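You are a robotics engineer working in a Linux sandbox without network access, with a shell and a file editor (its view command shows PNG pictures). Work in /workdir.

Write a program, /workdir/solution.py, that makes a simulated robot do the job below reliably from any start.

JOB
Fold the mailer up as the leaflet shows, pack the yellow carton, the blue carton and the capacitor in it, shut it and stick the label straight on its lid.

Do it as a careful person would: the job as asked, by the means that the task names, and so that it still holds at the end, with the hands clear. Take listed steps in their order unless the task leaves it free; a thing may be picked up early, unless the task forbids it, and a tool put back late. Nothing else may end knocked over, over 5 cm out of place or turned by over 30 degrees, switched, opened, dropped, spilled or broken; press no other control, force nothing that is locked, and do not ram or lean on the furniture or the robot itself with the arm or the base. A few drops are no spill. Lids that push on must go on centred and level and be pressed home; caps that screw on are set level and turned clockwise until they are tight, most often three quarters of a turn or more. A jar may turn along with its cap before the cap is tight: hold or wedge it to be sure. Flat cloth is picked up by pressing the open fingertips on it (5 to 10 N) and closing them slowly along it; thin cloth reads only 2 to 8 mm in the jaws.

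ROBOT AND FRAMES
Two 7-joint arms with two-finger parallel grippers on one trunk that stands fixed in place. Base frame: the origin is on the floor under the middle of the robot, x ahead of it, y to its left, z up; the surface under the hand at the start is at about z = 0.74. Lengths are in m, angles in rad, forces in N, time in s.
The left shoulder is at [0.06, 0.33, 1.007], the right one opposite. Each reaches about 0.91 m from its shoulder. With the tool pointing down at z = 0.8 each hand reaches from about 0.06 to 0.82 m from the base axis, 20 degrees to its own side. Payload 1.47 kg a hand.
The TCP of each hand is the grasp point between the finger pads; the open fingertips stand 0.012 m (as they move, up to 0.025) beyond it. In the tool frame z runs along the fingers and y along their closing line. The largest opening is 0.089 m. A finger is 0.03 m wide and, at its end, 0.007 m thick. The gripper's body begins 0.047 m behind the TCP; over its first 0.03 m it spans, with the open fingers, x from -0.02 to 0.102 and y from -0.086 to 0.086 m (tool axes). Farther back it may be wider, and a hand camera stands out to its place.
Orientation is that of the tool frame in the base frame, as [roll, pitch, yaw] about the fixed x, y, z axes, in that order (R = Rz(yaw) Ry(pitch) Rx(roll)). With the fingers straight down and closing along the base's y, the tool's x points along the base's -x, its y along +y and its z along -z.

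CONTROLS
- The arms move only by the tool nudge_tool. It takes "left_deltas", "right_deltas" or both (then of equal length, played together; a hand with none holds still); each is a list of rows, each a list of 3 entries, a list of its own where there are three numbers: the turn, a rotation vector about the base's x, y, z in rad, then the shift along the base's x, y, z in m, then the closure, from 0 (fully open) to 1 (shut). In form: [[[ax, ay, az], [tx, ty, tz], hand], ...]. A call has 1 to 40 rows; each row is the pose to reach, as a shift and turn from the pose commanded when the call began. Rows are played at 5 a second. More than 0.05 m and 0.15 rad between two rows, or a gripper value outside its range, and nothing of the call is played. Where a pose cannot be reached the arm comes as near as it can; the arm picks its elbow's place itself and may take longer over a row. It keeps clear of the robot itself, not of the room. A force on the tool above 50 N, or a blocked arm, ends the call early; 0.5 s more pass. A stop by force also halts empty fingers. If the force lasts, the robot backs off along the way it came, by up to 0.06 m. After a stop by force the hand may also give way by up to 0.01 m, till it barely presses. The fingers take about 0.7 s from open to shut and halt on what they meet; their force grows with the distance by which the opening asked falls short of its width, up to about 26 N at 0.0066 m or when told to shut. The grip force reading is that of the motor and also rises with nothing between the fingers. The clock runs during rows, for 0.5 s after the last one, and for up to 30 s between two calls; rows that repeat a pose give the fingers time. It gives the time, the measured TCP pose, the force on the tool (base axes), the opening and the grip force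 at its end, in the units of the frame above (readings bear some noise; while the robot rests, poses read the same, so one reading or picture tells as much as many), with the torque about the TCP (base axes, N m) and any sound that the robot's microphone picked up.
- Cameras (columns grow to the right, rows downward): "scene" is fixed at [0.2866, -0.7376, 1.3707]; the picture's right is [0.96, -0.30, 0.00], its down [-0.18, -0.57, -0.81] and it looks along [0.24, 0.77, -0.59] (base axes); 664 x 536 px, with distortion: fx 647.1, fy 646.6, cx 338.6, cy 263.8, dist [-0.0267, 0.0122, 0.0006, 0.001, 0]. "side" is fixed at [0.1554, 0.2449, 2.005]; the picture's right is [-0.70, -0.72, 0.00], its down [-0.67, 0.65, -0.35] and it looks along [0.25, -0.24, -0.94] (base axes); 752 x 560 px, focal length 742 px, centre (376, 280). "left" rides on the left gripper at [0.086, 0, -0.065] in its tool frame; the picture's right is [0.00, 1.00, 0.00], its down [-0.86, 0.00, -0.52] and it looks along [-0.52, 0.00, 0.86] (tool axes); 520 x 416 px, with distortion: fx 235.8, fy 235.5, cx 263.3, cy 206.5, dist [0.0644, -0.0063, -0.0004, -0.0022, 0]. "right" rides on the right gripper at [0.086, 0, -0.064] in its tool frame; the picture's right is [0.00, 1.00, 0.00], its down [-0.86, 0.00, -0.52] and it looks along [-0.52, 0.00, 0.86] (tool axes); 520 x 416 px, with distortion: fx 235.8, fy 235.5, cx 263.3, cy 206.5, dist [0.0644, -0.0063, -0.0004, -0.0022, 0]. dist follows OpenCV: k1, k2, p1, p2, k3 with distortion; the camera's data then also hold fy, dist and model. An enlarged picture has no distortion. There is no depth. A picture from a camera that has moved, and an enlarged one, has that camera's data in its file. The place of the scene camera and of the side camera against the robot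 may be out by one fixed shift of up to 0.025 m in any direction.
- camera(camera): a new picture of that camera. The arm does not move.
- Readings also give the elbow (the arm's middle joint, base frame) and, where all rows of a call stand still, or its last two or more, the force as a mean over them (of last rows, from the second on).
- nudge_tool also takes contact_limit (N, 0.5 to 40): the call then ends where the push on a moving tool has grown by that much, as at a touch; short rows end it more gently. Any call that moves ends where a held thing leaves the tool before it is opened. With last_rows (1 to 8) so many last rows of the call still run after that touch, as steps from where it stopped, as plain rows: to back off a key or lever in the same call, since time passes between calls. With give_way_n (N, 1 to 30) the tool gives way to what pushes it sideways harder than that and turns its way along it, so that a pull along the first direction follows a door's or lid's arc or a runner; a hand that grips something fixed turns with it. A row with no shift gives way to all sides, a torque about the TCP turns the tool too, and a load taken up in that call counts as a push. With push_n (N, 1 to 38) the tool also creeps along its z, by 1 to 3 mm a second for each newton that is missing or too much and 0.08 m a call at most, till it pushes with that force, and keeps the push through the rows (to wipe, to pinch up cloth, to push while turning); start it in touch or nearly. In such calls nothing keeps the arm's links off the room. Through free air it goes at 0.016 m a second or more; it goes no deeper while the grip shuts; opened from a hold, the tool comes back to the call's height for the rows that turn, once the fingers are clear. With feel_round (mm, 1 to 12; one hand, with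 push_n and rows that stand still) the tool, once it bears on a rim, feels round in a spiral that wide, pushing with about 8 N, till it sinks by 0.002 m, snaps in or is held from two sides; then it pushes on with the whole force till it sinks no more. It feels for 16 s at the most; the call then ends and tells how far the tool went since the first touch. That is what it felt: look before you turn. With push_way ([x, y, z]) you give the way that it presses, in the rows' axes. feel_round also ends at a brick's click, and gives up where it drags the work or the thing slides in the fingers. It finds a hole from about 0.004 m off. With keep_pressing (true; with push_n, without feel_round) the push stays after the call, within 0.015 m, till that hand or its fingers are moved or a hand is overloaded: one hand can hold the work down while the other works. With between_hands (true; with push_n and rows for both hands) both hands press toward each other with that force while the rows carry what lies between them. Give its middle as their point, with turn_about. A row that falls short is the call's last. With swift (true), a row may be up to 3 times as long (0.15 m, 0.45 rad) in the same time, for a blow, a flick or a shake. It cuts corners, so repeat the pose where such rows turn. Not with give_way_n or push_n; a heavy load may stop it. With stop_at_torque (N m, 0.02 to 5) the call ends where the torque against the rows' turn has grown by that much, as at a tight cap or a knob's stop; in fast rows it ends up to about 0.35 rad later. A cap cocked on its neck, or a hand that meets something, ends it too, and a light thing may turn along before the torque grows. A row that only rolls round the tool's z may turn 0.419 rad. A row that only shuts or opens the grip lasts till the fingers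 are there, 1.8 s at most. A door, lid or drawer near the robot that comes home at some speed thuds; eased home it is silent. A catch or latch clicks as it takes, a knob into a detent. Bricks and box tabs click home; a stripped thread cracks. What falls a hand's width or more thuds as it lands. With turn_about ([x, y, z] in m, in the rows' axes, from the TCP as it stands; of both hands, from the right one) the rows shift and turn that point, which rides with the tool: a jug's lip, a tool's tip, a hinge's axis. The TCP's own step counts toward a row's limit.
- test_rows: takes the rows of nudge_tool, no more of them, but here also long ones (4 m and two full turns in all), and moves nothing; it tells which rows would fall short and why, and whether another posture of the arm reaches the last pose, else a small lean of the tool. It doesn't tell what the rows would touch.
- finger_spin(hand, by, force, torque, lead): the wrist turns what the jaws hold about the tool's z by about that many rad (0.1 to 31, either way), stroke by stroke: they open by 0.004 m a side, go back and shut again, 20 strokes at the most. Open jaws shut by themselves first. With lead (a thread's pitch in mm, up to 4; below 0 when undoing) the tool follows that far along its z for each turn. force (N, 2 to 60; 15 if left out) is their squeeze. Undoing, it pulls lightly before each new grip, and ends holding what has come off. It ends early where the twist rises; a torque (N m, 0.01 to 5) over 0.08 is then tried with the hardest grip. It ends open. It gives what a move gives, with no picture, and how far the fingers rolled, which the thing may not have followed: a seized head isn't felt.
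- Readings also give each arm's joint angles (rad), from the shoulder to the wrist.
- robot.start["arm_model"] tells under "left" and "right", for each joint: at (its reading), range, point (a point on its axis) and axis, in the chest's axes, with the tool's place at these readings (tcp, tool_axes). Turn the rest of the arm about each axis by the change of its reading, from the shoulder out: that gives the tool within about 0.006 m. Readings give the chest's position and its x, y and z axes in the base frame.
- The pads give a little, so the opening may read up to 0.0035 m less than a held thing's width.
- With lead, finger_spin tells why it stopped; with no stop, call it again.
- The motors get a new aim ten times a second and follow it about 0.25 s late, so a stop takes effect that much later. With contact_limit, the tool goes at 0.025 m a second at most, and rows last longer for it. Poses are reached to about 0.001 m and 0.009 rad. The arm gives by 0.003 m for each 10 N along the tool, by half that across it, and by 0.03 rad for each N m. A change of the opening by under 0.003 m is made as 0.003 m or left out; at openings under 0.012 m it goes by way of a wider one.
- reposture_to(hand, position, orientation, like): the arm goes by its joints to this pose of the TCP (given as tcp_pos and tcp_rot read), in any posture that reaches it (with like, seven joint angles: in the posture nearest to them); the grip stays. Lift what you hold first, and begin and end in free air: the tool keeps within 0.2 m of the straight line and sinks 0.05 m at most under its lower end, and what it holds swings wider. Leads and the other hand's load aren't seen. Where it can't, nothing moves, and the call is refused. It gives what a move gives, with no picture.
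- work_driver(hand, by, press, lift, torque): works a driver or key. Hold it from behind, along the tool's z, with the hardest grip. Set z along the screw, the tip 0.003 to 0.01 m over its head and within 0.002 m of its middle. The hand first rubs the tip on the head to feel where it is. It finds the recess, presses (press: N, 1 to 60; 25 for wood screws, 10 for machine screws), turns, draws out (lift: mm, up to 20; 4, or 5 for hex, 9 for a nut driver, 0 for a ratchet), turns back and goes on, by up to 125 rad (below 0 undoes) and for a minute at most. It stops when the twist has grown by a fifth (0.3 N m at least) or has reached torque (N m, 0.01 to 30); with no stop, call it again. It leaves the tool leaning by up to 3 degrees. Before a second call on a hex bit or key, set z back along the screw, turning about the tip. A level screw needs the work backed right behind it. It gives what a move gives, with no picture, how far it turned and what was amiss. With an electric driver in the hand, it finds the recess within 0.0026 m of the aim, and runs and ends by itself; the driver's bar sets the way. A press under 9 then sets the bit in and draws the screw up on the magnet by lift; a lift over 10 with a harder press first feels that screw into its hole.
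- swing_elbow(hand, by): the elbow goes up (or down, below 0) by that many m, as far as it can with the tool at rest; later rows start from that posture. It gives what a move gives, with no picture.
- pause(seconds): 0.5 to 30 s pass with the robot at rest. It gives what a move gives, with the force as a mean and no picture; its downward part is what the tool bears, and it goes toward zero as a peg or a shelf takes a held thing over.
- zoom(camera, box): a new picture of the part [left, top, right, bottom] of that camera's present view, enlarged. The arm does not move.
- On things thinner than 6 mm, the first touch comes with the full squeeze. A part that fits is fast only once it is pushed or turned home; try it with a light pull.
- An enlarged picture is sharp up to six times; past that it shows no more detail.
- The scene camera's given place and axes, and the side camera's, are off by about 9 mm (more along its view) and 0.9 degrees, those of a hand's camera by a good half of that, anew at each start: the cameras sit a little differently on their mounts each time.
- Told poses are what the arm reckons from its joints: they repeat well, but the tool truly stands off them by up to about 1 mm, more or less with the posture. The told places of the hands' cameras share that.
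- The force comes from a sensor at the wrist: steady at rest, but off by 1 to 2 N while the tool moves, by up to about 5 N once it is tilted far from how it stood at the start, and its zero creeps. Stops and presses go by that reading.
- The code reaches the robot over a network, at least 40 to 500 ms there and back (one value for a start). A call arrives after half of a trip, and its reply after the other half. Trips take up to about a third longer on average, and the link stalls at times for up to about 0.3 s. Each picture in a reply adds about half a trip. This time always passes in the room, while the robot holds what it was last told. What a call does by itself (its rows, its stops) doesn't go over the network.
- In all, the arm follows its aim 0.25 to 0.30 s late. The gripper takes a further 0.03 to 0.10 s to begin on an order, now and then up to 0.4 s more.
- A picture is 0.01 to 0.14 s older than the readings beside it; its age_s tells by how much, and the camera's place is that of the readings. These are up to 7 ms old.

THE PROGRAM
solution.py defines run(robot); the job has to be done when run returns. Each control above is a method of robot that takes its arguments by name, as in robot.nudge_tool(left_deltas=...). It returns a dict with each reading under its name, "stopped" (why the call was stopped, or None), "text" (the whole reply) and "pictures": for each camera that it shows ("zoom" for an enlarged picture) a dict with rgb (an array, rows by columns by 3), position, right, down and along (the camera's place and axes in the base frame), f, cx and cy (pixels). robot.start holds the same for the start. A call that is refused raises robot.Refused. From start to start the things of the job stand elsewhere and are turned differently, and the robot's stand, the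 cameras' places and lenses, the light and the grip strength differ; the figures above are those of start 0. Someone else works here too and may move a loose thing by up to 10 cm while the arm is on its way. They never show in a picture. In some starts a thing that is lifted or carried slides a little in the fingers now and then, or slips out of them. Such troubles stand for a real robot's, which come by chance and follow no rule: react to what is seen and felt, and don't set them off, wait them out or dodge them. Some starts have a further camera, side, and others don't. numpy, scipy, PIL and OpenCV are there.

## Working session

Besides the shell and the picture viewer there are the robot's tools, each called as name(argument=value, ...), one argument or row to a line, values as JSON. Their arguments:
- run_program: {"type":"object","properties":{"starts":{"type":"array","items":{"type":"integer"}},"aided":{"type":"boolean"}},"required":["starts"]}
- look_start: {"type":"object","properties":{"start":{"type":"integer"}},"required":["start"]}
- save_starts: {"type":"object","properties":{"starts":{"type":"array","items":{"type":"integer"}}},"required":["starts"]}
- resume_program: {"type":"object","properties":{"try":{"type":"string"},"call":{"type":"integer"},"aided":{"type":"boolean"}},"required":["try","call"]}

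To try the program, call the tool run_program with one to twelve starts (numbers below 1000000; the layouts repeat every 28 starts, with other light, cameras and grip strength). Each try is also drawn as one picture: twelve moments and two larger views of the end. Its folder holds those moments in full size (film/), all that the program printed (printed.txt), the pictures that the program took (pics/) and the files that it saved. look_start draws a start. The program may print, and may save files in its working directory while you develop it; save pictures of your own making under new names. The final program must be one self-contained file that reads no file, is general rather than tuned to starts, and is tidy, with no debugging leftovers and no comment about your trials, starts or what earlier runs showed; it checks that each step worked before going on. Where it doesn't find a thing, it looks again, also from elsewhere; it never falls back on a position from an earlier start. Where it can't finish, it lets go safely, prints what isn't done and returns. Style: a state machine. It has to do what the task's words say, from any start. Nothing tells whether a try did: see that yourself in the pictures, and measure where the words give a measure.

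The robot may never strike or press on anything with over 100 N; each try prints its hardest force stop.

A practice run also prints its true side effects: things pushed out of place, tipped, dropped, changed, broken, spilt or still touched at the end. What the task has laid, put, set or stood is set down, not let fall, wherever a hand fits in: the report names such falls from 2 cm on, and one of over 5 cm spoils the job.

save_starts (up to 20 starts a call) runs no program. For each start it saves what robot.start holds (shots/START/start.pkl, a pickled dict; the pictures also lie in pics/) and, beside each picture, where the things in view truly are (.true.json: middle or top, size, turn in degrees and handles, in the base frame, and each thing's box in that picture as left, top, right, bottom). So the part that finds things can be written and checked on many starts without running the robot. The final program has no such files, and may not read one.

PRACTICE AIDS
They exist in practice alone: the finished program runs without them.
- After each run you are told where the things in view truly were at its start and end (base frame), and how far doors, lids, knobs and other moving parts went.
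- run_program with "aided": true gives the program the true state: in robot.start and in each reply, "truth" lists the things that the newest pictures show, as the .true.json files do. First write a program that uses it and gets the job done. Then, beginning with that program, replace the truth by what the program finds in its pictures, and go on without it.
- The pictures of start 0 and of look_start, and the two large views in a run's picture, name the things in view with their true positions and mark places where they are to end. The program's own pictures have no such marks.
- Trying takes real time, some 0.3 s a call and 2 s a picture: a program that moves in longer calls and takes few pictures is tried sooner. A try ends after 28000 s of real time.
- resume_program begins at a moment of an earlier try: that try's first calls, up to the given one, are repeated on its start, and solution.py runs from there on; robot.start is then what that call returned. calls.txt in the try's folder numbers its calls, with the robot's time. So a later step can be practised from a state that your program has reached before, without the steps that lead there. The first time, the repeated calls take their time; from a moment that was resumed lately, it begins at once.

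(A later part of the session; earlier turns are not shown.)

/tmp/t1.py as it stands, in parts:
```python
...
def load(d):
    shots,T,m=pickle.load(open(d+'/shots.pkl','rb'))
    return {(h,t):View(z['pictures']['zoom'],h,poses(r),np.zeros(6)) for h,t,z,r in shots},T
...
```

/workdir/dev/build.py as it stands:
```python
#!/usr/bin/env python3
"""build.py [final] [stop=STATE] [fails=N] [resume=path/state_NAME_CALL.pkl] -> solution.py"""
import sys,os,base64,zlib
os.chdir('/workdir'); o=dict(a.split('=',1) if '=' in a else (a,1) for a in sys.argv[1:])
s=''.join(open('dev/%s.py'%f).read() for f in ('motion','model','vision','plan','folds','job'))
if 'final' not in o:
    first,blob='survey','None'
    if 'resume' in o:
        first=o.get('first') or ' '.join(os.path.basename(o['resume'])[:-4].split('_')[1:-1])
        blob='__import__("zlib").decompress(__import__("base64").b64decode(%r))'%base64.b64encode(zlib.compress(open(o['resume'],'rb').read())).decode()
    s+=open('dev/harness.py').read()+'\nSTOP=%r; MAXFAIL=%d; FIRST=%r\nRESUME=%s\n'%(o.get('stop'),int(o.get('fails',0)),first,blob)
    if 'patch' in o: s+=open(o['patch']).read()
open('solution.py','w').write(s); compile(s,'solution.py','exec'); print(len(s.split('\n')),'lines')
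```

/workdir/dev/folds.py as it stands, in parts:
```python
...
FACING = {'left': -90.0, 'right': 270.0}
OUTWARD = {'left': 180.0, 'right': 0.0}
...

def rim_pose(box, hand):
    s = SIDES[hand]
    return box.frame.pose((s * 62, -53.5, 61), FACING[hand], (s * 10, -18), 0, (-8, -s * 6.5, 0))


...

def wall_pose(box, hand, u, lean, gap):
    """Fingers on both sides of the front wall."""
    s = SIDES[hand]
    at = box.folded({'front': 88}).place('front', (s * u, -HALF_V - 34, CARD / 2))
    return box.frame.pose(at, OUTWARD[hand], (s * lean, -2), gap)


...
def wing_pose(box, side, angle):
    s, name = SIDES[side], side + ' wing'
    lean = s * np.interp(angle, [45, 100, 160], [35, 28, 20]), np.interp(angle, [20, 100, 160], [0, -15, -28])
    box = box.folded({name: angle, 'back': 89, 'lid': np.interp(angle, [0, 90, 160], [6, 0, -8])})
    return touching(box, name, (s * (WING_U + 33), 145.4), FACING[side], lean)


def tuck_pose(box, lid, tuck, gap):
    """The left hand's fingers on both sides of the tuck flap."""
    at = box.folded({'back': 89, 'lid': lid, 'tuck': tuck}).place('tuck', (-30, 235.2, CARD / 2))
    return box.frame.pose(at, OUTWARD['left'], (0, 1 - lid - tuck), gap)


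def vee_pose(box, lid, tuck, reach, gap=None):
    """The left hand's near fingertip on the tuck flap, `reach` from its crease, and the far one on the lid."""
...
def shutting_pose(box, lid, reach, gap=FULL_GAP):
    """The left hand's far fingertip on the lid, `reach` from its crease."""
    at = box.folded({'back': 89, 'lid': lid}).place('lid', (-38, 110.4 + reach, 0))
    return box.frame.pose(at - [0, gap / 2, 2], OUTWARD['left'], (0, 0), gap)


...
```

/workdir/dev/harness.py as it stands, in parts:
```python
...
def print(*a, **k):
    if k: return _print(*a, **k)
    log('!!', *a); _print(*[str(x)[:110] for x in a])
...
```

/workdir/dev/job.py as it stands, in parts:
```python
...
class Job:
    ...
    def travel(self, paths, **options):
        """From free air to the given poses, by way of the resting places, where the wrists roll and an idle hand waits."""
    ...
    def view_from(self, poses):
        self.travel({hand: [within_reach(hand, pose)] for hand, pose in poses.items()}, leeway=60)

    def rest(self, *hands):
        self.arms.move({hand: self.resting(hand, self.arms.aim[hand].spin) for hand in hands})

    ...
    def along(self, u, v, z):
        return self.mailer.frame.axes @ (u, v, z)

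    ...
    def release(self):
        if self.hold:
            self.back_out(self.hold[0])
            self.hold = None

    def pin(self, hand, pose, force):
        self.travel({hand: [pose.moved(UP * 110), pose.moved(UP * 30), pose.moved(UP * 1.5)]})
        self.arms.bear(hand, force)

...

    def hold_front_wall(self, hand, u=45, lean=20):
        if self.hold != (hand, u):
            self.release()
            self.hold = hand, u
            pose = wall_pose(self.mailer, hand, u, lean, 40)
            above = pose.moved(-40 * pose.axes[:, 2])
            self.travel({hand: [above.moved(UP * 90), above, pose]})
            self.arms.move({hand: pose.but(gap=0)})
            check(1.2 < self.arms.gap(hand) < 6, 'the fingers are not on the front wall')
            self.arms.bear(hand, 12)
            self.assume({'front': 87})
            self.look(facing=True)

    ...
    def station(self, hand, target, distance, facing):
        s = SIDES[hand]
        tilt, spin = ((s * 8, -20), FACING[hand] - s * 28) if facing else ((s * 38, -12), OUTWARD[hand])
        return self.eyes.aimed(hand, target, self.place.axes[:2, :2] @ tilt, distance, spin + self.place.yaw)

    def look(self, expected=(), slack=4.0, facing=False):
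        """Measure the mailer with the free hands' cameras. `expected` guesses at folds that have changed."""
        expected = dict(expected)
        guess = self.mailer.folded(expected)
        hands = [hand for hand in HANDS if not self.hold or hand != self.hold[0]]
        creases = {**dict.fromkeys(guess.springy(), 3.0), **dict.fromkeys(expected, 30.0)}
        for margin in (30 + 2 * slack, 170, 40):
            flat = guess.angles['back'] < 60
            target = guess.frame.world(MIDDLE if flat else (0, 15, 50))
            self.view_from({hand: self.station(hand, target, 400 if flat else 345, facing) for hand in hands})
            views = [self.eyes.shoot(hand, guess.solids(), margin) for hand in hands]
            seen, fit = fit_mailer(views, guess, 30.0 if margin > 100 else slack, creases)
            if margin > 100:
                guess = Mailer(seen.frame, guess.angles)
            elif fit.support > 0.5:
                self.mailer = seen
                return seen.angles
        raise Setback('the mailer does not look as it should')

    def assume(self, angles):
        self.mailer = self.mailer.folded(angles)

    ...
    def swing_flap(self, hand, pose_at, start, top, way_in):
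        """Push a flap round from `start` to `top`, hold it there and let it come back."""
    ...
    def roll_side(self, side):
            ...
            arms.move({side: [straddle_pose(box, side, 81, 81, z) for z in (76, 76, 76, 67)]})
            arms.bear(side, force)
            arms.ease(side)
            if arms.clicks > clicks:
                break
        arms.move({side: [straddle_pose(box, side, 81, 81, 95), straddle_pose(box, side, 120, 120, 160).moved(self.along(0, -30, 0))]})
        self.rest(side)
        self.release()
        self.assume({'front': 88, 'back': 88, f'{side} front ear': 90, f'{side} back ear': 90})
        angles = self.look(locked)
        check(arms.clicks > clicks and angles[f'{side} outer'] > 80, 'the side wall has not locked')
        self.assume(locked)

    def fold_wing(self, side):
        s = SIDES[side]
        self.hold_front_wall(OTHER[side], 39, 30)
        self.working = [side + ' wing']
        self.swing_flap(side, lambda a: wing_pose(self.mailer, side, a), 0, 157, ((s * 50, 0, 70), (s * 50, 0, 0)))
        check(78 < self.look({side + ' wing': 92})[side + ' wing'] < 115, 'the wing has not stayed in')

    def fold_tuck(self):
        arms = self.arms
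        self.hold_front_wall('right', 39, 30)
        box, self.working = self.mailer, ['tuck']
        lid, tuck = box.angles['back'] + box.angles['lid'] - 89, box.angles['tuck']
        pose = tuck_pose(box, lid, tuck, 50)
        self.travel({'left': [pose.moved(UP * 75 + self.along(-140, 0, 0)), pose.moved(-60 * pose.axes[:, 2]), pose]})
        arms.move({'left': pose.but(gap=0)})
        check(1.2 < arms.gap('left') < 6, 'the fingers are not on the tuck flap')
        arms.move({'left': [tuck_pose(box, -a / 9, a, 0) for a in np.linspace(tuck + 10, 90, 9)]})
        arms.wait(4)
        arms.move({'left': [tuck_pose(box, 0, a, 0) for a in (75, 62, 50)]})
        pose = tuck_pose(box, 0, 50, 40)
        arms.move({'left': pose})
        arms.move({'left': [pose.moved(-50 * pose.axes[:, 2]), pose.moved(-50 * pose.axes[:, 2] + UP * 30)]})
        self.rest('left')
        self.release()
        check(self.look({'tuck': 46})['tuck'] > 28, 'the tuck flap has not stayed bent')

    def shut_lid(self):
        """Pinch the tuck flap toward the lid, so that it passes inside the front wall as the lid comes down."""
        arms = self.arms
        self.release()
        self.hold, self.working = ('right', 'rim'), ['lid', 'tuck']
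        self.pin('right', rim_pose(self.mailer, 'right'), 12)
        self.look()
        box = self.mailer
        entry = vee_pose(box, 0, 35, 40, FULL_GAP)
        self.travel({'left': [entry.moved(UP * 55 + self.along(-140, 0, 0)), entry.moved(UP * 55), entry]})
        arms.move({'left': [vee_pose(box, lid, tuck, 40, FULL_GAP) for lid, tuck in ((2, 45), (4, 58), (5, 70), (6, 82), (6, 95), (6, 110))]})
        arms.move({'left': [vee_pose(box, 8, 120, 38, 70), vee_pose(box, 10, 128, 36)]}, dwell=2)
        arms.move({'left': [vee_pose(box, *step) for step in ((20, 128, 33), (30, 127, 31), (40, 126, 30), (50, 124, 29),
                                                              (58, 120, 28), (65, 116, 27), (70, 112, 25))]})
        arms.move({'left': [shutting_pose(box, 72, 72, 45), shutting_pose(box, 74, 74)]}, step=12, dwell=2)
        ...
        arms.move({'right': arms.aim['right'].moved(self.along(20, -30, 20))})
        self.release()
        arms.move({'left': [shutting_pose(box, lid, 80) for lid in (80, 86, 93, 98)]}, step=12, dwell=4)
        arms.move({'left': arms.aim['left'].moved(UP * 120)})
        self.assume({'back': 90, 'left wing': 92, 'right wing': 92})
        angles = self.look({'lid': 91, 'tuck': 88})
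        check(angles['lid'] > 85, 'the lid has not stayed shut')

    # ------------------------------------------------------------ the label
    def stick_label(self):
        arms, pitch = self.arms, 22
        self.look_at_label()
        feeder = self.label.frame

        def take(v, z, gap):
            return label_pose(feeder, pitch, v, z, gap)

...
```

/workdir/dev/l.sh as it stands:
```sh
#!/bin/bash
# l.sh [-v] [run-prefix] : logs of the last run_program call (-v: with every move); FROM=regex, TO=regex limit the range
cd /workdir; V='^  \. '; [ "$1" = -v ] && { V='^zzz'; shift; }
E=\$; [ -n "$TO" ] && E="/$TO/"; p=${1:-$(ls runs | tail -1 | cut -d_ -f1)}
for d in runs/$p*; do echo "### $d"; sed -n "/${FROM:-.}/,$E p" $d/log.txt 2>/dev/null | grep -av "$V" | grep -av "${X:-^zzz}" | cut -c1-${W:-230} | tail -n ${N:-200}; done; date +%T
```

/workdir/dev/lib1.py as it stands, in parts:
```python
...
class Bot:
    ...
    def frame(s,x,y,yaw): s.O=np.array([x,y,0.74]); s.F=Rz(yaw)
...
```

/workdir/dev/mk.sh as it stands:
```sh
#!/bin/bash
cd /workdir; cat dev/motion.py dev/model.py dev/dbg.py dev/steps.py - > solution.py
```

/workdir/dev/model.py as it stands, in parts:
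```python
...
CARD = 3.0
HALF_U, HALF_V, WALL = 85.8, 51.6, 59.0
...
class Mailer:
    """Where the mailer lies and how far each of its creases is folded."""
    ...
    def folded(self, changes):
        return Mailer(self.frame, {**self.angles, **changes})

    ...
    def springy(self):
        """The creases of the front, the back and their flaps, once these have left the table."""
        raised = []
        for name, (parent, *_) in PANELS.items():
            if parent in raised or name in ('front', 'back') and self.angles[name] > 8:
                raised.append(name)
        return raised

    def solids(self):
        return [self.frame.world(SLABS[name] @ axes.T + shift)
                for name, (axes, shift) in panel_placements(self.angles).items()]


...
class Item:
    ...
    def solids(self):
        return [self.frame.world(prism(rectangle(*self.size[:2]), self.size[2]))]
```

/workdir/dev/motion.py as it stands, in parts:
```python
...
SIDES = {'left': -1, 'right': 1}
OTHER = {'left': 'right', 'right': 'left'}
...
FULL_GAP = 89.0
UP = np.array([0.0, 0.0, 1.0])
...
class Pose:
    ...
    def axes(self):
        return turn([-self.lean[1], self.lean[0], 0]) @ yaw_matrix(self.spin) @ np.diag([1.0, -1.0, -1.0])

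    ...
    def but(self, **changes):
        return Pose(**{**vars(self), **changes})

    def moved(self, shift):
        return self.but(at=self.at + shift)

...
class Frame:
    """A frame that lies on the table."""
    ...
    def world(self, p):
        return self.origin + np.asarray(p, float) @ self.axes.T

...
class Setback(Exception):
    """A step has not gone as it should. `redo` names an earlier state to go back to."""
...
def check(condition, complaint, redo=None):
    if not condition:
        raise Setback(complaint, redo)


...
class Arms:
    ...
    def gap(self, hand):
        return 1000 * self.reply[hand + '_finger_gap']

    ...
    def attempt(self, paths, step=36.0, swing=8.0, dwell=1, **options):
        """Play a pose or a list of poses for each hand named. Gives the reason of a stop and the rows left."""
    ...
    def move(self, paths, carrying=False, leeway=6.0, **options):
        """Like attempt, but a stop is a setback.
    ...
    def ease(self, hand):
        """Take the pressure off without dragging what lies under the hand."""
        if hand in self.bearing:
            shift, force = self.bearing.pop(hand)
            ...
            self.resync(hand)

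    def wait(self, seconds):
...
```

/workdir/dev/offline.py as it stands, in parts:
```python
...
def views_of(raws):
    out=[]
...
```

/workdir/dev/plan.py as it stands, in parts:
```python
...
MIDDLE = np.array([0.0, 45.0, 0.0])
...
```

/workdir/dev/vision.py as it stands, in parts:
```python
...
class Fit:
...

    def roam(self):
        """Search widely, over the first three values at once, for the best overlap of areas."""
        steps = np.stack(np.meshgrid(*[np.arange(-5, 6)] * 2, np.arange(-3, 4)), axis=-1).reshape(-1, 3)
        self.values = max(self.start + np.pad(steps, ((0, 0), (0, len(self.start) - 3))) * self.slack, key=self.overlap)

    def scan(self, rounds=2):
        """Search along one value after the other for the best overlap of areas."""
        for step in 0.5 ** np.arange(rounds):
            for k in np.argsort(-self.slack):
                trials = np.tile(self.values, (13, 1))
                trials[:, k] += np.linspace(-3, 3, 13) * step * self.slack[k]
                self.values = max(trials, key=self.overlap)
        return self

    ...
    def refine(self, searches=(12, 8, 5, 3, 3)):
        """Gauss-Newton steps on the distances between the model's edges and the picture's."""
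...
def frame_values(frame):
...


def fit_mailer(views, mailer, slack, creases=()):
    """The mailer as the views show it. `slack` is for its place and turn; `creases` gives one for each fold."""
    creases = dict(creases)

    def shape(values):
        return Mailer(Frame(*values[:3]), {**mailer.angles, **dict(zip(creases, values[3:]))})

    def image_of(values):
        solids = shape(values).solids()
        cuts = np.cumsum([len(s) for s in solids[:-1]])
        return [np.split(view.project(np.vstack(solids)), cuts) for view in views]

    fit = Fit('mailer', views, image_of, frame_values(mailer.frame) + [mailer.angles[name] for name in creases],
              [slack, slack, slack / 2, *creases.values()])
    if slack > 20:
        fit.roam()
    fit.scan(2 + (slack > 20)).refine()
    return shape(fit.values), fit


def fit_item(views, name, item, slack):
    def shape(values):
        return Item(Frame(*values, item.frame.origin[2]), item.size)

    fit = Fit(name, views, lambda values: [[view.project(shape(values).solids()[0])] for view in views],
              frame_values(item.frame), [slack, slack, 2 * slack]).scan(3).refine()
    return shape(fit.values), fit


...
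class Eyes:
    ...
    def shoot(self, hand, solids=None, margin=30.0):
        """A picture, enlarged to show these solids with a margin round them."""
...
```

View /workdir/v/show.png

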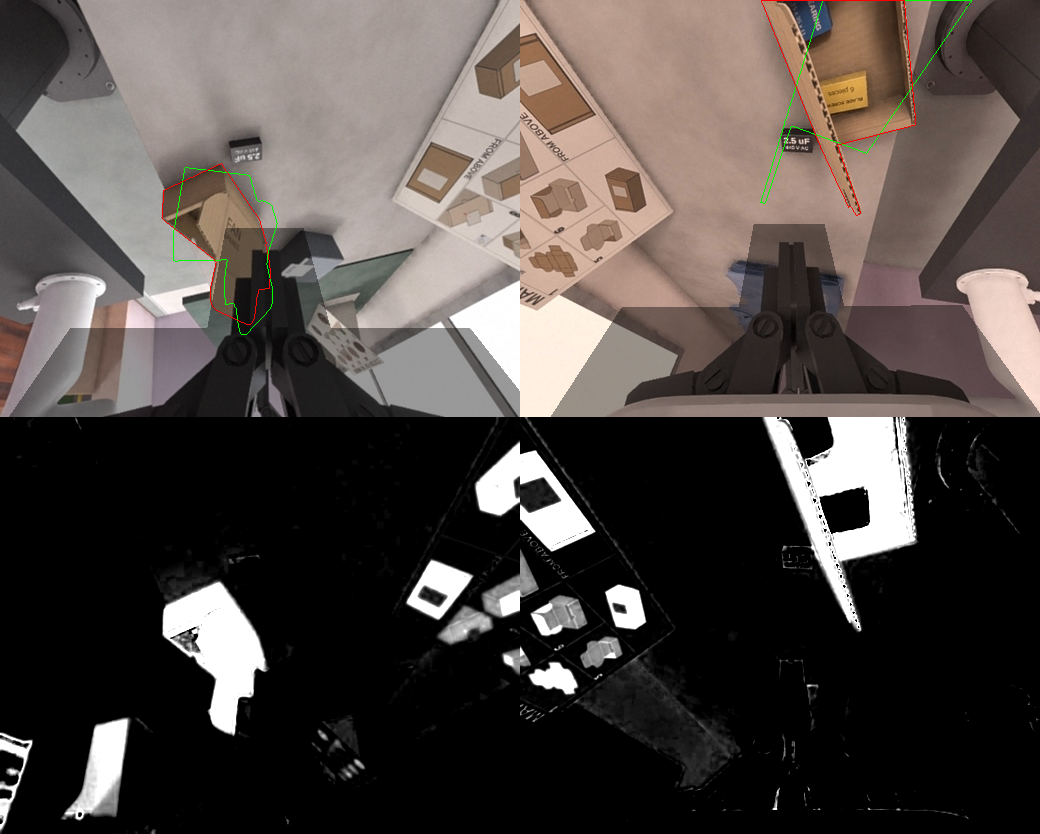

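```bash
cd /workdir && python3 - <<'E'
v=open('dev/vision.py').read()
a=v.index("    def roam(self):"); b=v.index("    def scan(self")
v=v[:a]+'''    def roam(self):
        """Search widely over the first two values, for each of several choices of the third."""
        found = []
        for third in range(-3, 4):
            steps = np.array([(i, j, third) for i in range(-5, 6) for j in range(-5, 6)])
            self.values = max(self.start + np.pad(steps, ((0, 0), (0, len(self.start) - 3))) * self.slack, key=self.overlap)
            found.append(self.scan((0.3, 0.15)).values)
        self.values = max(found, key=self.overlap)
        return self.scan((0.5, 0.2, 0.1))

'''+v[b:]
v=v.replace('''    def scan(self, rounds=2):''','''    def scan(self, steps=(1.0, 0.5)):''').replace("for step in 0.5 ** np.arange(rounds):","for step in steps:")
v=v.replace(".scan(3).refine()",".scan((1.0, 0.5, 0.25)).refine()")
v=v.replace('''    if slack > 20:
        fit.roam()
    fit.scan(2 + (slack > 20)).refine()
''','''    (fit.roam() if slack > 20 else fit.scan()).refine()
''')
open('dev/vision.py','w').write(v)
s=open('dev/job.py').read()
a=s.index("        creases = {**dict.fromkeys(guess.springy(), 3.0)"); b=s.index("        raise Setback('the mailer does not look as it should')")
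s=s[:a]+'''        for slack, give in ((slack, 3.0), (30.0, 15.0), (6.0, 8.0), (30.0, 15.0), (6.0, 8.0)):
            flat = guess.angles['back'] < 60
            target = guess.frame.world(MIDDLE if flat else (0, 15, 50))
            self.view_from({hand: self.station(hand, target, 400 if flat else 345, facing) for hand in hands})
            views = [self.eyes.shoot(hand, guess.solids(), 15 + 5 * slack) for hand in hands]
            creases = {**dict.fromkeys(guess.springy(), give), **dict.fromkeys(expected, 30.0)}
            seen, fit = fit_mailer(views, guess, slack, creases)
            if slack > 20:
                guess = Mailer(seen.frame, guess.angles)
            elif fit.support > 0.5:
                self.mailer = seen
                return seen.angles
'''+s[b:]
open('dev/job.py','w').write(s)
E
python3 dev/build.py resume=runs/057_start0/state_capacitor_215.pkl fails=1
cat > /tmp/t5.py <<'E'
exec(open('/workdir/dev/offline.py').read().split("if __name__")[0])
for n in (233,244):
    D=pickle.load(open('/workdir/runs/057_start0/d0%d_mailer.pkl'%n,'rb'))
    V=views_of(D['views']); t=time.time()
    m,fit=fit_mailer(V,Mailer(Frame(*D['frame']),D['angles']),30.,dict.fromkeys(D['creases'],15.))
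    print(np.round(frame_values(m.frame)),D['T']['mailer']['centre'],D['T']['mailer']['yaw'],fit.support,{k:round(m.angles[k]) for k in D['creases']},time.time()-t)
E
python3 /tmp/t5.py
```

```text
1839 lines
[ 410. -157.  -71.] [0.411, -0.159, 0.741] -71.0 0.8770053475935828 {'front': 89, 'back': 106, 'lid': -7, 'tuck': 9, 'left front ear': 90, 'left back ear': 92, 'left wing': 8, 'right front ear': 90, 'right back ear': 90, 'right wing': 1} 2.443241596221924
[ 395. -126.  -69.] [0.411, -0.159, 0.741] -71.0 0.2184873949579832 {'front': 95, 'back': 102, 'lid': -2, 'tuck': 8, 'left front ear': 90, 'left back ear': 90, 'left wing': 2, 'right front ear': 90, 'right back ear': 90, 'right wing': -1} 2.491342306137085
```

```bash
cd /workdir && python3 - <<'E'
m=open('dev/model.py').read()
m=m.replace('''        """The creases of the front, the back and their flaps, once these have left the table."""
        raised = []
''','''        """The creases that may sag or creep: of what has left the table and is not held by a rolled side."""
        if self.angles['left outer'] > 80:
            return ['lid', 'tuck', 'left wing', 'right wing']
        raised = []
''')
open('dev/model.py','w').write(m)
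E
python3 dev/build.py resume=runs/057_start0/state_capacitor_215.pkl fails=1
```

```text
1841 lines
```

resume_program(
  try="runs/057_start0",
  call=215,
  aided=true,
)

```text
start 0: the program ran to its end; ended at 784 s after 85 calls; force stops 1, the hardest at 56 N; side effects: sp box front is still touched; sp box lid is still touched; sp box flap is still touched; picture: runs/058_start0/film.png
truly, at the start (base frame, m): mailer middle [0.451, -0.114, 0.741], turned -101.0 degrees; yellow carton middle [0.436, 0.207, 0.749], turned 130.0 degrees; mailer inside top [0.455, -0.114, 0.743], turned -101.0 degrees; blue carton middle [0.682, 0.219, 0.748], turned -104.0 degrees; capacitor middle [0.576, 0.058, 0.749], turned -76.0 degrees; label middle [0.56, -0.348, 0.816], turned -121.0 degrees; mailer left inner wall middle [0.485, 0.063, 0.741], turned to -0.0 degrees (shut 90.0, open 0.0); mailer left wall top middle [0.479, 0.032, 0.741], turned to -0.0 degrees (shut 90.0, open 0.0); mailer left front ear middle [0.393, 0.005, 0.741], turned to -0.0 degrees (shut 90.0, open 0.0); mailer left outer wall middle [0.473, 0.0, 0.741], turned to -0.0 degrees (shut 90.0, open 0.0); mailer right outer wall middle [0.429, -0.227, 0.741], turned to -0.0 degrees (shut 90.0, open 0.0); mailer right wall top middle [0.423, -0.259, 0.741], turned to -0.0 degrees (shut 90.0, open 0.0); mailer right front ear middle [0.353, -0.201, 0.741], turned to -0.0 degrees (shut 90.0, open 0.0); mailer right inner wall middle [0.416, -0.291, 0.741], turned to -0.0 degrees (shut 90.0, open 0.0); mailer right back ear middle [0.509, -0.232, 0.741], turned to 0.0 degrees (shut 90.0, open 0.0); mailer left back ear middle [0.549, -0.026, 0.741], turned to 0.0 degrees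 (shut 90.0, open 0.0)
truly, at the end (base frame, m): mailer middle [0.468, -0.029, 0.743], turned -92.0 degrees; yellow carton middle [0.465, 0.017, 0.753], turned -2.0 degrees; mailer inside top [0.472, -0.029, 0.745], turned -92.0 degrees; blue carton middle [0.459, -0.072, 0.753], turned 87.0 degrees; capacitor middle [0.465, -0.027, 0.754], turned -2.0 degrees; label middle [0.56, -0.348, 0.816], turned -121.0 degrees; mailer tuck flap middle [0.465, -0.029, 0.865], turned to 144.1 degrees (shut 90.0, open 0.0); mailer left lid wing middle [0.475, 0.044, 0.837], turned to 92.5 degrees (shut 90.0, open 0.0); mailer lid middle [0.492, -0.03, 0.847], turned to 26.0 degrees (shut 90.0, open 0.0); mailer right front ear middle [0.436, -0.111, 0.77], turned to 89.4 degrees (shut 90.0, open 0.0); mailer right wall top middle [0.464, -0.112, 0.802], turned to 96.0 degrees (shut 90.0, open 0.0); mailer front wall middle [0.416, -0.028, 0.771], turned to 91.1 degrees (shut 90.0, open 0.0); mailer right lid wing middle [0.472, -0.112, 0.838], turned to 67.5 degrees (shut 90.0, open 0.0); mailer right inner wall middle [0.465, -0.108, 0.773], turned to 83.3 degrees (shut 90.0, open 0.0); mailer left wall top middle [0.468, 0.054, 0.802], turned to 93.1 degrees (shut 90.0, open 0.0); mailer right outer wall middle [0.464, -0.115, 0.773], turned to 89.5 degrees (shut 90.0, open 0.0)
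truly, parts that move: mailer left inner wall turns from 90 (shut) to 0 (open) degrees: -0 at the start, -0 to 85.9 on the way, 85.9 at the end; mailer left wall top turns from 90 (shut) to 0 (open) degrees: -0 at the start, -0 to 94.8 on the way, 93.1 at the end; mailer left front ear turns from 90 (shut) to 0 (open) degrees: -0 at the start, -0 to 89.4 on the way, 89.4 at the end; mailer left outer wall turns from 90 (shut) to 0 (open) degrees: -0 at the start, -0 to 89.5 on the way, 89.5 at the end; mailer right outer wall turns from 90 (shut) to 0 (open) degrees: -0 at the start, -0 to 90.4 on the way, 89.5 at the end; mailer right wall top turns from 90 (shut) to 0 (open) degrees: -0 at the start, -0 to 98.8 on the way, 96 at the end; mailer right front ear turns from 90 (shut) to 0 (open) degrees: -0 at the start, -0 to 90 on the way, 89.4 at the end; mailer right inner wall turns from 90 (shut) to 0 (open) degrees: -0 at the start, -0 to 108.4 on the way, 83.3 at the end
left wing: the wing has not stayed in
shut: stopped in row 10 (left hand): the force on the tool passed its limit at 56 N (the readings are from aft
```

```bash
cd /workdir && dev/l.sh -v 058 | cut -c1-200
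```

```text
### runs/058_start0
== capacitor call 215 t551 real0
  . 216 t556 fetch l [-191.8,107,87.6] [-0.3,-0.1,-0.2] g46.0 | Lbe=89 Ltop=94 Lout=90 Lin=85 Lfe=89 B=89 
  item 217 capa sup 0.34 err [-2,1,1.8]
  . 218 t559 fetch l [-193.5,106.6,9.9] [-0.1,-0,0.2] g46.0 | F=89 
  . 219 t560 fetch l [-193.6,106.8,10.6] [-0.2,0.1,-0.1] g30.0 | 
  . 222 t583 put_down l [-2.5,-3.6,23.2] [-0.2,-0.1,-0.1] g30.0 | Rin=90 Rtop=89 Rfe=89 
  . 223 t584 put_down l [-2.3,-2.4,13.6] [-0.2,0.5,-0.3] g30.0 | 
  . 224 t586 put_down l [-2.3,-2.5,14.1] [0,0.5,0.1] g36.0 | 
  . 225 t587 put_down l [-1.7,-3.3,45.4] [-0.2,-0,-0.2] g36.0 | 
  . 226 t589 look_inside l [-2.3,-18,105.4] [0.2,-0.1,-0.2] g36.0 | 
  . 227 t590 rise l [-2.5,-17.9,240.2] [0.2,0.2,-0.1] g36.0 | 
  . 228 t597 view_from l [23.4,-28.9,242.4] [-0.7,-0.2,0.3] g88.8 | Rout=90 
  item 229 capa sup 0.66 err [1.2,-1.5,-2]
== right wing call 229 t597 real37
  . 230 t602 hold_front_wall l [-39,-52.8,35.9] [0.4,0.1,-0.3] g40.0 | 
  . 231 t603 hold_front_wall l [-38.7,-53.1,35.3] [0.4,-0.4,-0.2] g3.2 | 
  . 232 t606 bear l [-38.7,-53.5,35.3] [3.3,-0.3,11.7] g3.2 | 
  . 233 t610 view_from l [-38.9,-53.5,35.2] [2.3,-0,11] g3.2 r [59,-16.7,277.6] [0.7,-0.4,0] g0.0 | 
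  look 234 r sup 0.97 err [0.3,-1.1,-0.1] moved [0.3,-1.5,0.6]
  . 235 t615 swing_flap l [-40.3,-51.5,34.8] [2.4,-0.6,10.4] g3.2 r [96.6,80.1,97.8] [0.7,-0,-0.1] g0.0 | Rbe=89 
  . 236 t618 swing_flap l [-43.1,-49.5,34.5] [-2.1,0.2,12.1] g3.2 r [49.6,32.1,98.6] [2.6,-1.4,-0.4] g0.0 | Rw=148 lid=-4 M [-4.6,3.5,1.1] 
  . 238 t627 swing_flap l [-42.6,-49.9,34.3] [-1.5,-0.9,14.8] g3.2 r [163.6,5.3,194.8] [0.5,-0.1,0] g0.0 | lid=-1 M [-3.5,2.6,0.1] 
  . 239 t632 view_from l [-42.3,-49.9,34.4] [-0.8,-1.1,12.4] g2.8 r [104.7,-25.4,259.3] [0.4,-0,-0.2] g0.0 | M [-2.5,2.8,0.1] 
  look 240 r sup 0.98 err [-0.4,-0.8,-0.2] Rw=93/148 moved [-2.9,1.9,-0.1]
== left wing call 240 t632 real107
  . 241 t634 ease l [-37.5,-53,35.9] [0.7,0.3,-1.9] g2.8 | M [1.5,-0,0.2] 
  . 242 t636 back_out l [-37.2,-52.9,37.1] [0.6,0.3,-0.6] g32.8 | M [1.5,-0,0.2] 
  . 243 t637 back_out l [-59.9,-54,76] [0.3,0,-0.6] g32.8 | M [1.5,-0,0.2] 
  . 244 t639 rise l [-60,-54.6,240.6] [0.6,-0,-0.6] g32.8 | Rw=86 M [1.5,-0,0.2] 
  . 245 t641 rest l [-226,-102,260.8] [-0,0.2,0.1] g0.0 | M [1.5,-0,0.2] 
  . 246 t645 hold_front_wall r [39.1,-52.8,35] [1,-0.5,0.1] g40.0 | Rw=102 M [1.5,-0,0.2] 
  . 247 t646 hold_front_wall r [38.6,-53.1,34.5] [0.3,-1,-0.2] g3.2 | Rw=86 M [1.5,-0,-0.8] 
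  . 248 t649 bear r [38.7,-53.2,34.4] [-1.6,-1.1,11.5] g3.2 | M [1.5,-0,-0.8] 
  . 249 t654 view_from l [-52.7,-25,278.2] [0.1,0.2,-0.5] g0.0 r [39,-53.2,34.4] [-1,-1.6,11.9] g3.2 | M [2.5,0.1,-0.8] 
  look 250 l sup 0.97 err [-1.1,-2.1,0.1] moved [1.4,-2,-0.7]
  . 251 t659 swing_flap l [-96.2,80.6,98.4] [0.6,0.7,-0.5] g0.0 r [38.2,-50.7,34.3] [-1.7,0,10.3] g3.2 | M [1.1,2.1,-0.1] 
  . 252 t662 swing_flap l [-49.4,32.7,98.8] [-0.6,-0.6,-0.6] g0.0 r [39.5,-49.8,34.3] [0.7,0.3,11.4] g3.2 | Lw=152 lid=-4 M [2.8,3.5,-1.1] 
  . 254 t670 swing_flap l [-162.8,5.2,196.3] [0.6,0.5,-0.8] g0.0 r [39.6,-50,34.3] [1.2,0.3,11.2] g3.2 | lid=-1 M [2.9,3.4,-0.1] 
  . 255 t676 view_from l [-96.6,-40.9,259.6] [0.2,-0.1,-0.5] g0.0 r [39.5,-50,34.3] [1.6,0.1,11.7] g3.2 | M [1.9,3.3,-0.1] 
  look 256 l sup 0.99 err [1.3,-1.8,-0.2] Lw=78/152 moved [3.2,1.4,-0.3]
!! left wing: the wing has not stayed in
  . 257 t679 rest l [-228.8,-105.2,260.4] [0.1,0.2,0.3] g0.0 r [36.6,-51.2,34.3] [0.9,-0.2,11.4] g3.2 | M [-1.3,1.8,0.2] 
  . 258 t680 ease r [34.9,-51.6,36.2] [0.1,-0.3,-1.5] g3.2 | M [-2.1,0.7,0.2] 
  . 259 t681 back_out r [34.9,-51.5,36.7] [0.4,-0.3,0] g32.8 | M [-1.2,1.9,2.2] 
  . 260 t683 back_out r [57.4,-52.5,76] [0.7,-0.6,0.4] g32.8 | Rw=75 M [-0.4,4,3.2] 
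  . 261 t684 rise r [57.9,-52.5,241.4] [0.2,-0.5,-0.3] g32.8 | Lw=89 M [-0.4,4,3.2] 
  . 262 t687 rest r [229.5,-63.7,261.1] [0.7,-0.9,-0.3] g0.0 | M [-0.4,4,3.2] 
== left wing call 262 t687 real210
  . 263 t689 view_from l [-96.7,-40.8,260] [0.1,0.3,-0.5] g0.0 r [106.2,-23,260.2] [0.6,-0.6,0.3] g0.0 | M [-0.4,4,3.2] 
  look 265 lr sup 0.88 err [0,-0.6,-0.9] Lw=95/89 Rw=89/75 moved [-0.6,3.4,2.3]
  . 266 t694 hold_front_wall l [-232.1,-99.6,260.6] [-0.1,0.1,-0.1] g0.0 r [39.1,-52.7,36.3] [0.8,-0.1,-0.1] g39.6 | Rw=84 M [-0.4,6.6,2.9] 
  . 267 t696 hold_front_wall r [39,-52.9,35.9] [0.3,0.2,-0.1] g3.2 | M [2.1,-0.2,-0.1] 
  . 268 t698 bear r [38.9,-52.7,35.8] [-2,-0.1,11.7] g2.8 | M [2,0.8,-0.1] 
  . 269 t703 view_from l [-53.9,-24.4,278.2] [0.2,-0.1,-0.1] g0.0 r [39.5,-52.6,35.3] [-2.3,1.2,9.2] g2.8 | M [3.1,-0,-0.1] 
  look 270 l sup 0.95 err [-1.2,-1.4,-0.6] moved [1.9,-1.4,-0.8]
  . 271 t708 swing_flap l [-95.8,80.2,98.6] [0.4,-0.2,-0.5] g0.0 r [38.5,-50.7,35.1] [-0.1,-0.5,13.5] g3.2 | 
  . 272 t711 swing_flap l [-49,32.3,99] [-0,-0.4,-0.8] g0.0 r [38.6,-50.1,35] [0.7,-0.5,14.5] g3.2 | Lw=158 M [2,2.5,-0.4] 
  . 274 t720 swing_flap l [-163.5,5.4,195.9] [0.4,0.1,-0.4] g0.0 r [38.8,-50.3,34.6] [-0.1,0.8,12.9] g3.2 | M [1.1,2.4,0.6] 
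  . 275 t725 view_from l [-98.1,-39.2,260] [0.4,0.2,-0.4] g0.0 r [38.8,-50.4,34.4] [-0.3,0.6,13.2] g2.8 | M [1.1,2.4,0.6] 
  look 276 l sup 1.00 err [1.3,-0.7,-0.3] Lw=90/156 moved [2.4,1.7,0.3]
== tuck call 276 t725 real290
  . 277 t730 fold_tuck l [-29.7,54.7,185.5] [-0.3,-0.1,-0.1] g49.6 r [36.1,-52.2,34.3] [-1.1,0.1,10.7] g3.2 | Lw=93 
  . 278 t732 fold_tuck l [-29.6,55.4,185.1] [-0,-0.5,0.1] g2.8 r [36.2,-52.2,34.2] [0.2,-0.7,12.5] g2.8 | 
  . 279 t736 fold_tuck l [-28.8,46.1,163.7] [-1,-1.6,-0.7] g3.2 r [36.4,-51.3,34.4] [0.7,0.9,12.1] g3.2 | tuck=87 lid=-6 M [-0.5,1.8,-0.7] 
  . 281 t743 fold_tuck l [-29.3,35.2,177.2] [-0.2,0.7,-0.3] g3.2 r [36.4,-51.7,34.3] [1.2,0.8,13.2] g2.8 | tuck=50 lid=-0 
  . 282 t744 fold_tuck l [-29,35.5,177.6] [0.5,0.1,-0.7] g40.0 r [36.3,-51.8,34.3] [-0.4,0.2,9.7] g2.8 | 
  . 283 t746 fold_tuck l [-29,-2.6,239.1] [-0.1,0.1,-0.6] g40.0 r [36.3,-51.9,34.2] [-0.5,1.5,8.9] g2.8 | 
  . 284 t748 rest l [-235.9,-102.3,260.9] [0.2,-0.4,0.1] g0.0 r [36.3,-51.8,34.1] [0.3,-0.4,9.7] g2.8 | 
  . 285 t750 ease r [35.4,-52.7,37] [0.5,-0.2,-1.4] g2.8 | 
  . 286 t751 back_out r [35.1,-52.3,37.3] [0.1,-0.3,0.1] g32.8 | 
  . 287 t752 back_out r [57.8,-53.8,76.4] [0.2,-0.7,0.3] g32.8 | Rw=69 M [-0.4,1.9,2.3] 
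  . 288 t754 rise r [58,-54.1,240.8] [0.9,-0.4,0.5] g32.8 | M [-0.4,1.9,2.3] 
  . 289 t756 rest r [223.4,-74.6,260.5] [-0,-0.5,0.1] g0.0 | M [-0.4,1.9,2.3] 
  . 290 t759 view_from l [-97.8,-38.7,260] [0.3,0,-0.2] g0.0 r [103.4,-26.2,259.9] [0.1,-0.3,0.1] g0.0 | M [-0.4,1.9,2.3] 
  look 292 lr sup 0.83 err [0.8,0.4,-0.9] tuck=52/49 Rw=85/69 moved [0.3,2.3,1.4]
== shut call 292 t759 real347
  . 293 t766 pin l [-238,-98.1,260.4] [-0.1,-0.3,0.2] g0.0 r [62,-53.1,62.9] [0.5,-0.4,0.2] g0.0 | 
  . 294 t768 bear r [61.8,-53.1,58.8] [0.3,-1,11.9] g0.0 | 
  . 295 t771 view_from l [-99.1,-36.3,259.7] [0.6,0.2,0.1] g0.0 r [61.8,-53.1,58.7] [-0.2,-0.4,11.4] g0.0 | 
  look 296 l sup 0.85 err [1,1.5,0.1] Rw=85/69 moved [0.2,1.2,1.1]
  . 297 t776 shut_lid l [-37.3,84.9,191.7] [-0.4,-0.1,0.4] g88.4 r [60.6,-55.3,58.7] [0.3,-0.9,12] g0.0 | M [-1,-1.5,-0.1] 
  . 298 t778 shut_lid l [-37.7,51.3,144.5] [-1.2,-0.5,4.3] g88.8 r [60.6,-55.4,58.7] [0.3,-0.9,11.6] g0.0 | tuck=109 lid=10 M [-1,-1.5,-0.1] 
  . 299 t779 shut_lid l [-37.6,27.1,133] [0.2,-0.3,2.2] g31.2 r [60.6,-55.5,58.6] [0.3,-1.2,11.9] g0.0 | tuck=129 lid=6 M [-1,-1.5,-0.1] 
  * 300 t784 shut_lid l [-39.3,-3.2,115.2] [0.1,3.1,5.2] g31.2 r [61.6,-58.2,59] [2.3,-2.5,4.3] g0.0 | tuck=144 lid=26 Rtop=96 F=91 Rin=83 M [-3.9,-6.6,2.9] stopped in row 10 (left hand): the force on
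!! shut: stopped in row 10 (left hand): the force on the tool passed its limit at 56 N (the readings are from after the stop); the commanded pose is now the measured one
== end call 300 t784 real378
14:44:20
```

```bash
cd /workdir
python3 - <<'E'
f=open('dev/folds.py').read()
f=f.replace('''def rim_pose(box, hand):
    s = SIDES[hand]
    return box.frame.pose((s * 62, -53.5, 61), FACING[hand], (s * 10, -18), 0, (-8, -s * 6.5, 0))
''','''def rim_pose(box, hand, u):
    """Shut fingers on the front wall's top edge."""
    s = SIDES[hand]
    return box.frame.pose((s * u, -53.5, 61), FACING[hand], (s * 18, -18), 0, (-8, -s * 6.5, 0))
''')
f=f.replace('''def wall_pose(box, hand, u, lean, gap):''','''def wall_pose(box, hand, gap):''').replace("(s * u, -HALF_V - 34, CARD / 2))\n    return box.frame.pose(at, OUTWARD[hand], (s * lean, -2), gap)","(s * 45, -HALF_V - 34, CARD / 2))\n    return box.frame.pose(at, OUTWARD[hand], (s * 20, -2), gap)")
f=f.replace('''    box = box.folded({name: angle, 'back': 89, 'lid': np.interp(angle, [0, 90, 160], [6, 0, -8])})
''','''    box = box.folded({name: angle, 'lid': box.angles['lid'] + np.interp(angle, [0, 90, 160], [6, 0, -8])})
''')
f=f.replace("box.folded({'back': 89, 'lid': lid, 'tuck': tuck})","box.folded({'lid': lid, 'tuck': tuck})").replace("box.folded({'back': 89, 'lid': lid})","box.folded({'lid': lid})")
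open('dev/folds.py','w').write(f)
s=open('dev/job.py').read()
s=s.replace('''    def hold_front_wall(self, hand, u=45, lean=20):
        if self.hold != (hand, u):
            self.release()
            self.hold = hand, u
            pose = wall_pose(self.mailer, hand, u, lean, 40)
''','''    def hold_rim(self, hand, u, force):
        if self.hold != (hand, u):
            self.release()
            self.hold = hand, u
            self.pin(hand, rim_pose(self.mailer, hand, u), force)
            self.look()

    def hold_front_wall(self, hand):
        if self.hold != (hand, 'wall'):
            self.release()
            self.hold = hand, 'wall'
            pose = wall_pose(self.mailer, hand, 40)
''')
s=s.replace("self.assume({'front': 88, 'back': 88, f'{side} front ear'","self.assume({'front': 89, 'back': 89, f'{side} front ear'")
a=s.index("    def fold_wing(self, side):"); b=s.index("    # ------------------------------------------------------------ the label")
s=s[:a]+'''    def fold_wing(self, side):
        s, wing = SIDES[side], side + ' wing'
        self.hold_rim(OTHER[side], 30, 20)
        self.working = [wing]
        self.swing_flap(side, lambda a: wing_pose(self.mailer, side, a), 0, 163, ((s * 50, 0, 70), (s * 50, 0, 0)))
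        self.rest(side)
        self.release()
        check(self.look({wing: 92})[wing] > 70, 'the wing has not stayed in')
        self.assume({wing: 92})

    def fold_tuck(self):
        arms = self.arms
        if self.mailer.angles['tuck'] > 35:
            return
        self.hold_rim('right', 62, 12)
        box, self.working = self.mailer, ['tuck']
        lid, tuck = box.angles['lid'], box.angles['tuck']
        pose = tuck_pose(box, lid, tuck, 50)
        self.travel({'left': [pose.moved(UP * 75 + self.along(-140, 0, 0)), pose.moved(-60 * pose.axes[:, 2]), pose]})
        arms.move({'left': pose.but(gap=0)})
        check(1.2 < arms.gap('left') < 6, 'the fingers are not on the tuck flap')
        arms.move({'left': [tuck_pose(box, -a / 9, a, 0) for a in np.linspace(tuck + 10, 90, 9)]})
        arms.wait(4)
        arms.move({'left': [tuck_pose(box, 0, a, 0) for a in (75, 62, 50)]})
        pose = tuck_pose(box, 0, 50, 40)
        arms.move({'left': pose})
        arms.move({'left': [pose.moved(-50 * pose.axes[:, 2]), pose.moved(-50 * pose.axes[:, 2] + UP * 30)]})
        check(self.look({'tuck': 46})['tuck'] > 28, 'the tuck flap has not stayed bent')

    def shut_lid(self):
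        """Pinch the tuck flap toward the lid, so that it passes inside the front wall as the lid comes down."""
        arms = self.arms
        self.working = ['lid', 'tuck']
        if self.mailer.angles['lid'] < 85:
            self.hold_rim('right', 62, 12)
            box = self.mailer
            lid, tuck = np.clip(box.angles['lid'], 0, 55), box.angles['tuck']
            entry = vee_pose(box, lid, tuck - 14, 40, FULL_GAP)
            self.travel({'left': [entry.moved(UP * 55 + self.along(-140, 0, 0)), entry.moved(UP * 55), entry]})
            arms.move({'left': [vee_pose(box, lid + 6 * k ** 0.5, tuck + (110 - tuck) * k, 40, FULL_GAP) for k in np.linspace(0.1, 1, 6)]})
            arms.move({'left': [vee_pose(box, lid + 8, 120, 38, 70), vee_pose(box, lid + 10, 128, 36)]}, dwell=2)
            down = [vee_pose(box, a, np.interp(a, [20, 50, 70], [128, 124, 112]), np.interp(a, [10, 30, 70], [36, 31, 25]))
                    for a in np.linspace(lid + 15, 70, 8)]
            self.assume({'lid': 20, 'tuck': 70})
            check(not arms.attempt({'left': down}, contact_limit=16)[0], 'the lid has jammed', redo='right wing')
            arms.move({'left': [shutting_pose(box, 72, 72, 45), shutting_pose(box, 74, 74)]}, step=12, dwell=2)
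            arms.ease('right')
            arms.move({'right': arms.aim['right'].moved(self.along(20, -30, 20))})
            self.release()
            arms.attempt({'left': [shutting_pose(box, lid, 80) for lid in (80, 86, 93, 98)]}, step=12, dwell=4, contact_limit=20)
            arms.move({'left': arms.aim['left'].moved(UP * 120)})
        self.assume({'lid': 88, 'tuck': 88})
        check(self.look({'lid': 90})['lid'] > 85, 'the lid has not stayed shut')

'''+s[b:]
open('dev/job.py','w').write(s)
E
python3 dev/build.py resume=runs/058_start0/state_right_wing_229.pkl fails=1
```

```text
1853 lines
```

resume_program(
  try="runs/058_start0",
  call=229,
  aided=true,
)

```text
start 0: the program ran to its end; ended at 883 s after 103 calls; force stops 0; side effects: sp box front is still touched; picture: runs/059_start0/film.png
truly, at the start (base frame, m): mailer middle [0.451, -0.114, 0.741], turned -101.0 degrees; yellow carton middle [0.436, 0.207, 0.749], turned 130.0 degrees; mailer inside top [0.455, -0.114, 0.743], turned -101.0 degrees; blue carton middle [0.682, 0.219, 0.748], turned -104.0 degrees; capacitor middle [0.576, 0.058, 0.749], turned -76.0 degrees; label middle [0.56, -0.348, 0.816], turned -121.0 degrees; mailer left inner wall middle [0.485, 0.063, 0.741], turned to -0.0 degrees (shut 90.0, open 0.0); mailer left wall top middle [0.479, 0.032, 0.741], turned to -0.0 degrees (shut 90.0, open 0.0); mailer left front ear middle [0.393, 0.005, 0.741], turned to -0.0 degrees (shut 90.0, open 0.0); mailer left outer wall middle [0.473, 0.0, 0.741], turned to -0.0 degrees (shut 90.0, open 0.0); mailer right outer wall middle [0.429, -0.227, 0.741], turned to -0.0 degrees (shut 90.0, open 0.0); mailer right wall top middle [0.423, -0.259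, 0.741], turned to -0.0 degrees (shut 90.0, open 0.0); mailer right front ear middle [0.353, -0.201, 0.741], turned to -0.0 degrees (shut 90.0, open 0.0); mailer right inner wall middle [0.416, -0.291, 0.741], turned to -0.0 degrees (shut 90.0, open 0.0); mailer right back ear middle [0.509, -0.232, 0.741], turned to 0.0 degrees (shut 90.0, open 0.0); mailer left back ear middle [0.549, -0.026, 0.741], turned to 0.0 degrees (shut 90.0, open 0.0)
truly, at the end (base frame, m): mailer middle [0.634, -0.04, 0.742], turned -100.0 degrees; yellow carton middle [0.621, 0.013, 0.752], turned -10.0 degrees; mailer inside top [0.638, -0.041, 0.743], turned -100.0 degrees; blue carton middle [0.597, -0.078, 0.752], turned 81.0 degrees; capacitor middle [0.608, -0.031, 0.753], turned -10.0 degrees; label middle [0.56, -0.348, 0.816], turned -121.0 degrees; mailer right front ear middle [0.591, -0.117, 0.77], turned to 89.4 degrees (shut 90.0, open 0.0); mailer right wall top middle [0.62, -0.122, 0.801], turned to 93.7 degrees (shut 90.0, open 0.0); mailer front wall middle [0.582, -0.032, 0.771], turned to 89.2 degrees (shut 90.0, open 0.0); mailer right inner wall middle [0.621, -0.118, 0.772], turned to 85.6 degrees (shut 90.0, open 0.0); mailer right outer wall middle [0.619, -0.125, 0.771], turned to 89.5 degrees (shut 90.0, open 0.0); mailer right lid wing middle [0.646, -0.123, 0.849], turned to 75.4 degrees (shut 90.0, open 0.0); mailer right back ear middle [0.649, -0.127, 0.77], turned to 89.4 degrees (shut 90.0, open 0.0); mailer tuck flap middle [0.649, -0.043, 0.904], turned to 75.8 degrees (shut 90.0, open 0.0); mailer lid middle [0.68, -0.048, 0.851], turned to 6.6 degrees (shut 90.0, open 0.0); mailer back wall middle [0.685, -0.049, 0.772], turned to 89.3 degrees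 (shut 90.0, open 0.0)
truly, parts that move: mailer left inner wall turns from 90 (shut) to 0 (open) degrees: -0 at the start, -0 to 85.9 on the way, 85.5 at the end; mailer left wall top turns from 90 (shut) to 0 (open) degrees: -0 at the start, -0 to 95 on the way, 93.8 at the end; mailer left front ear turns from 90 (shut) to 0 (open) degrees: -0 at the start, -0 to 89.5 on the way, 89.4 at the end; mailer left outer wall turns from 90 (shut) to 0 (open) degrees: -0 at the start, -0 to 89.6 on the way, 89.5 at the end; mailer right outer wall turns from 90 (shut) to 0 (open) degrees: -0 at the start, -0 to 89.6 on the way, 89.5 at the end; mailer right wall top turns from 90 (shut) to 0 (open) degrees: -0 at the start, -0 to 95 on the way, 93.7 at the end; mailer right front ear turns from 90 (shut) to 0 (open) degrees: -0 at the start, -0 to 89.5 on the way, 89.4 at the end; mailer right inner wall turns from 90 (shut) to 0 (open) degrees: -0 at the start, -0 to 90.7 on the way, 85.6 at the end
shut: the lid has jammed
shut: left hand out of reach, approached as far as the arm can: row 20 (row 20: the arm is stretched; short by
```

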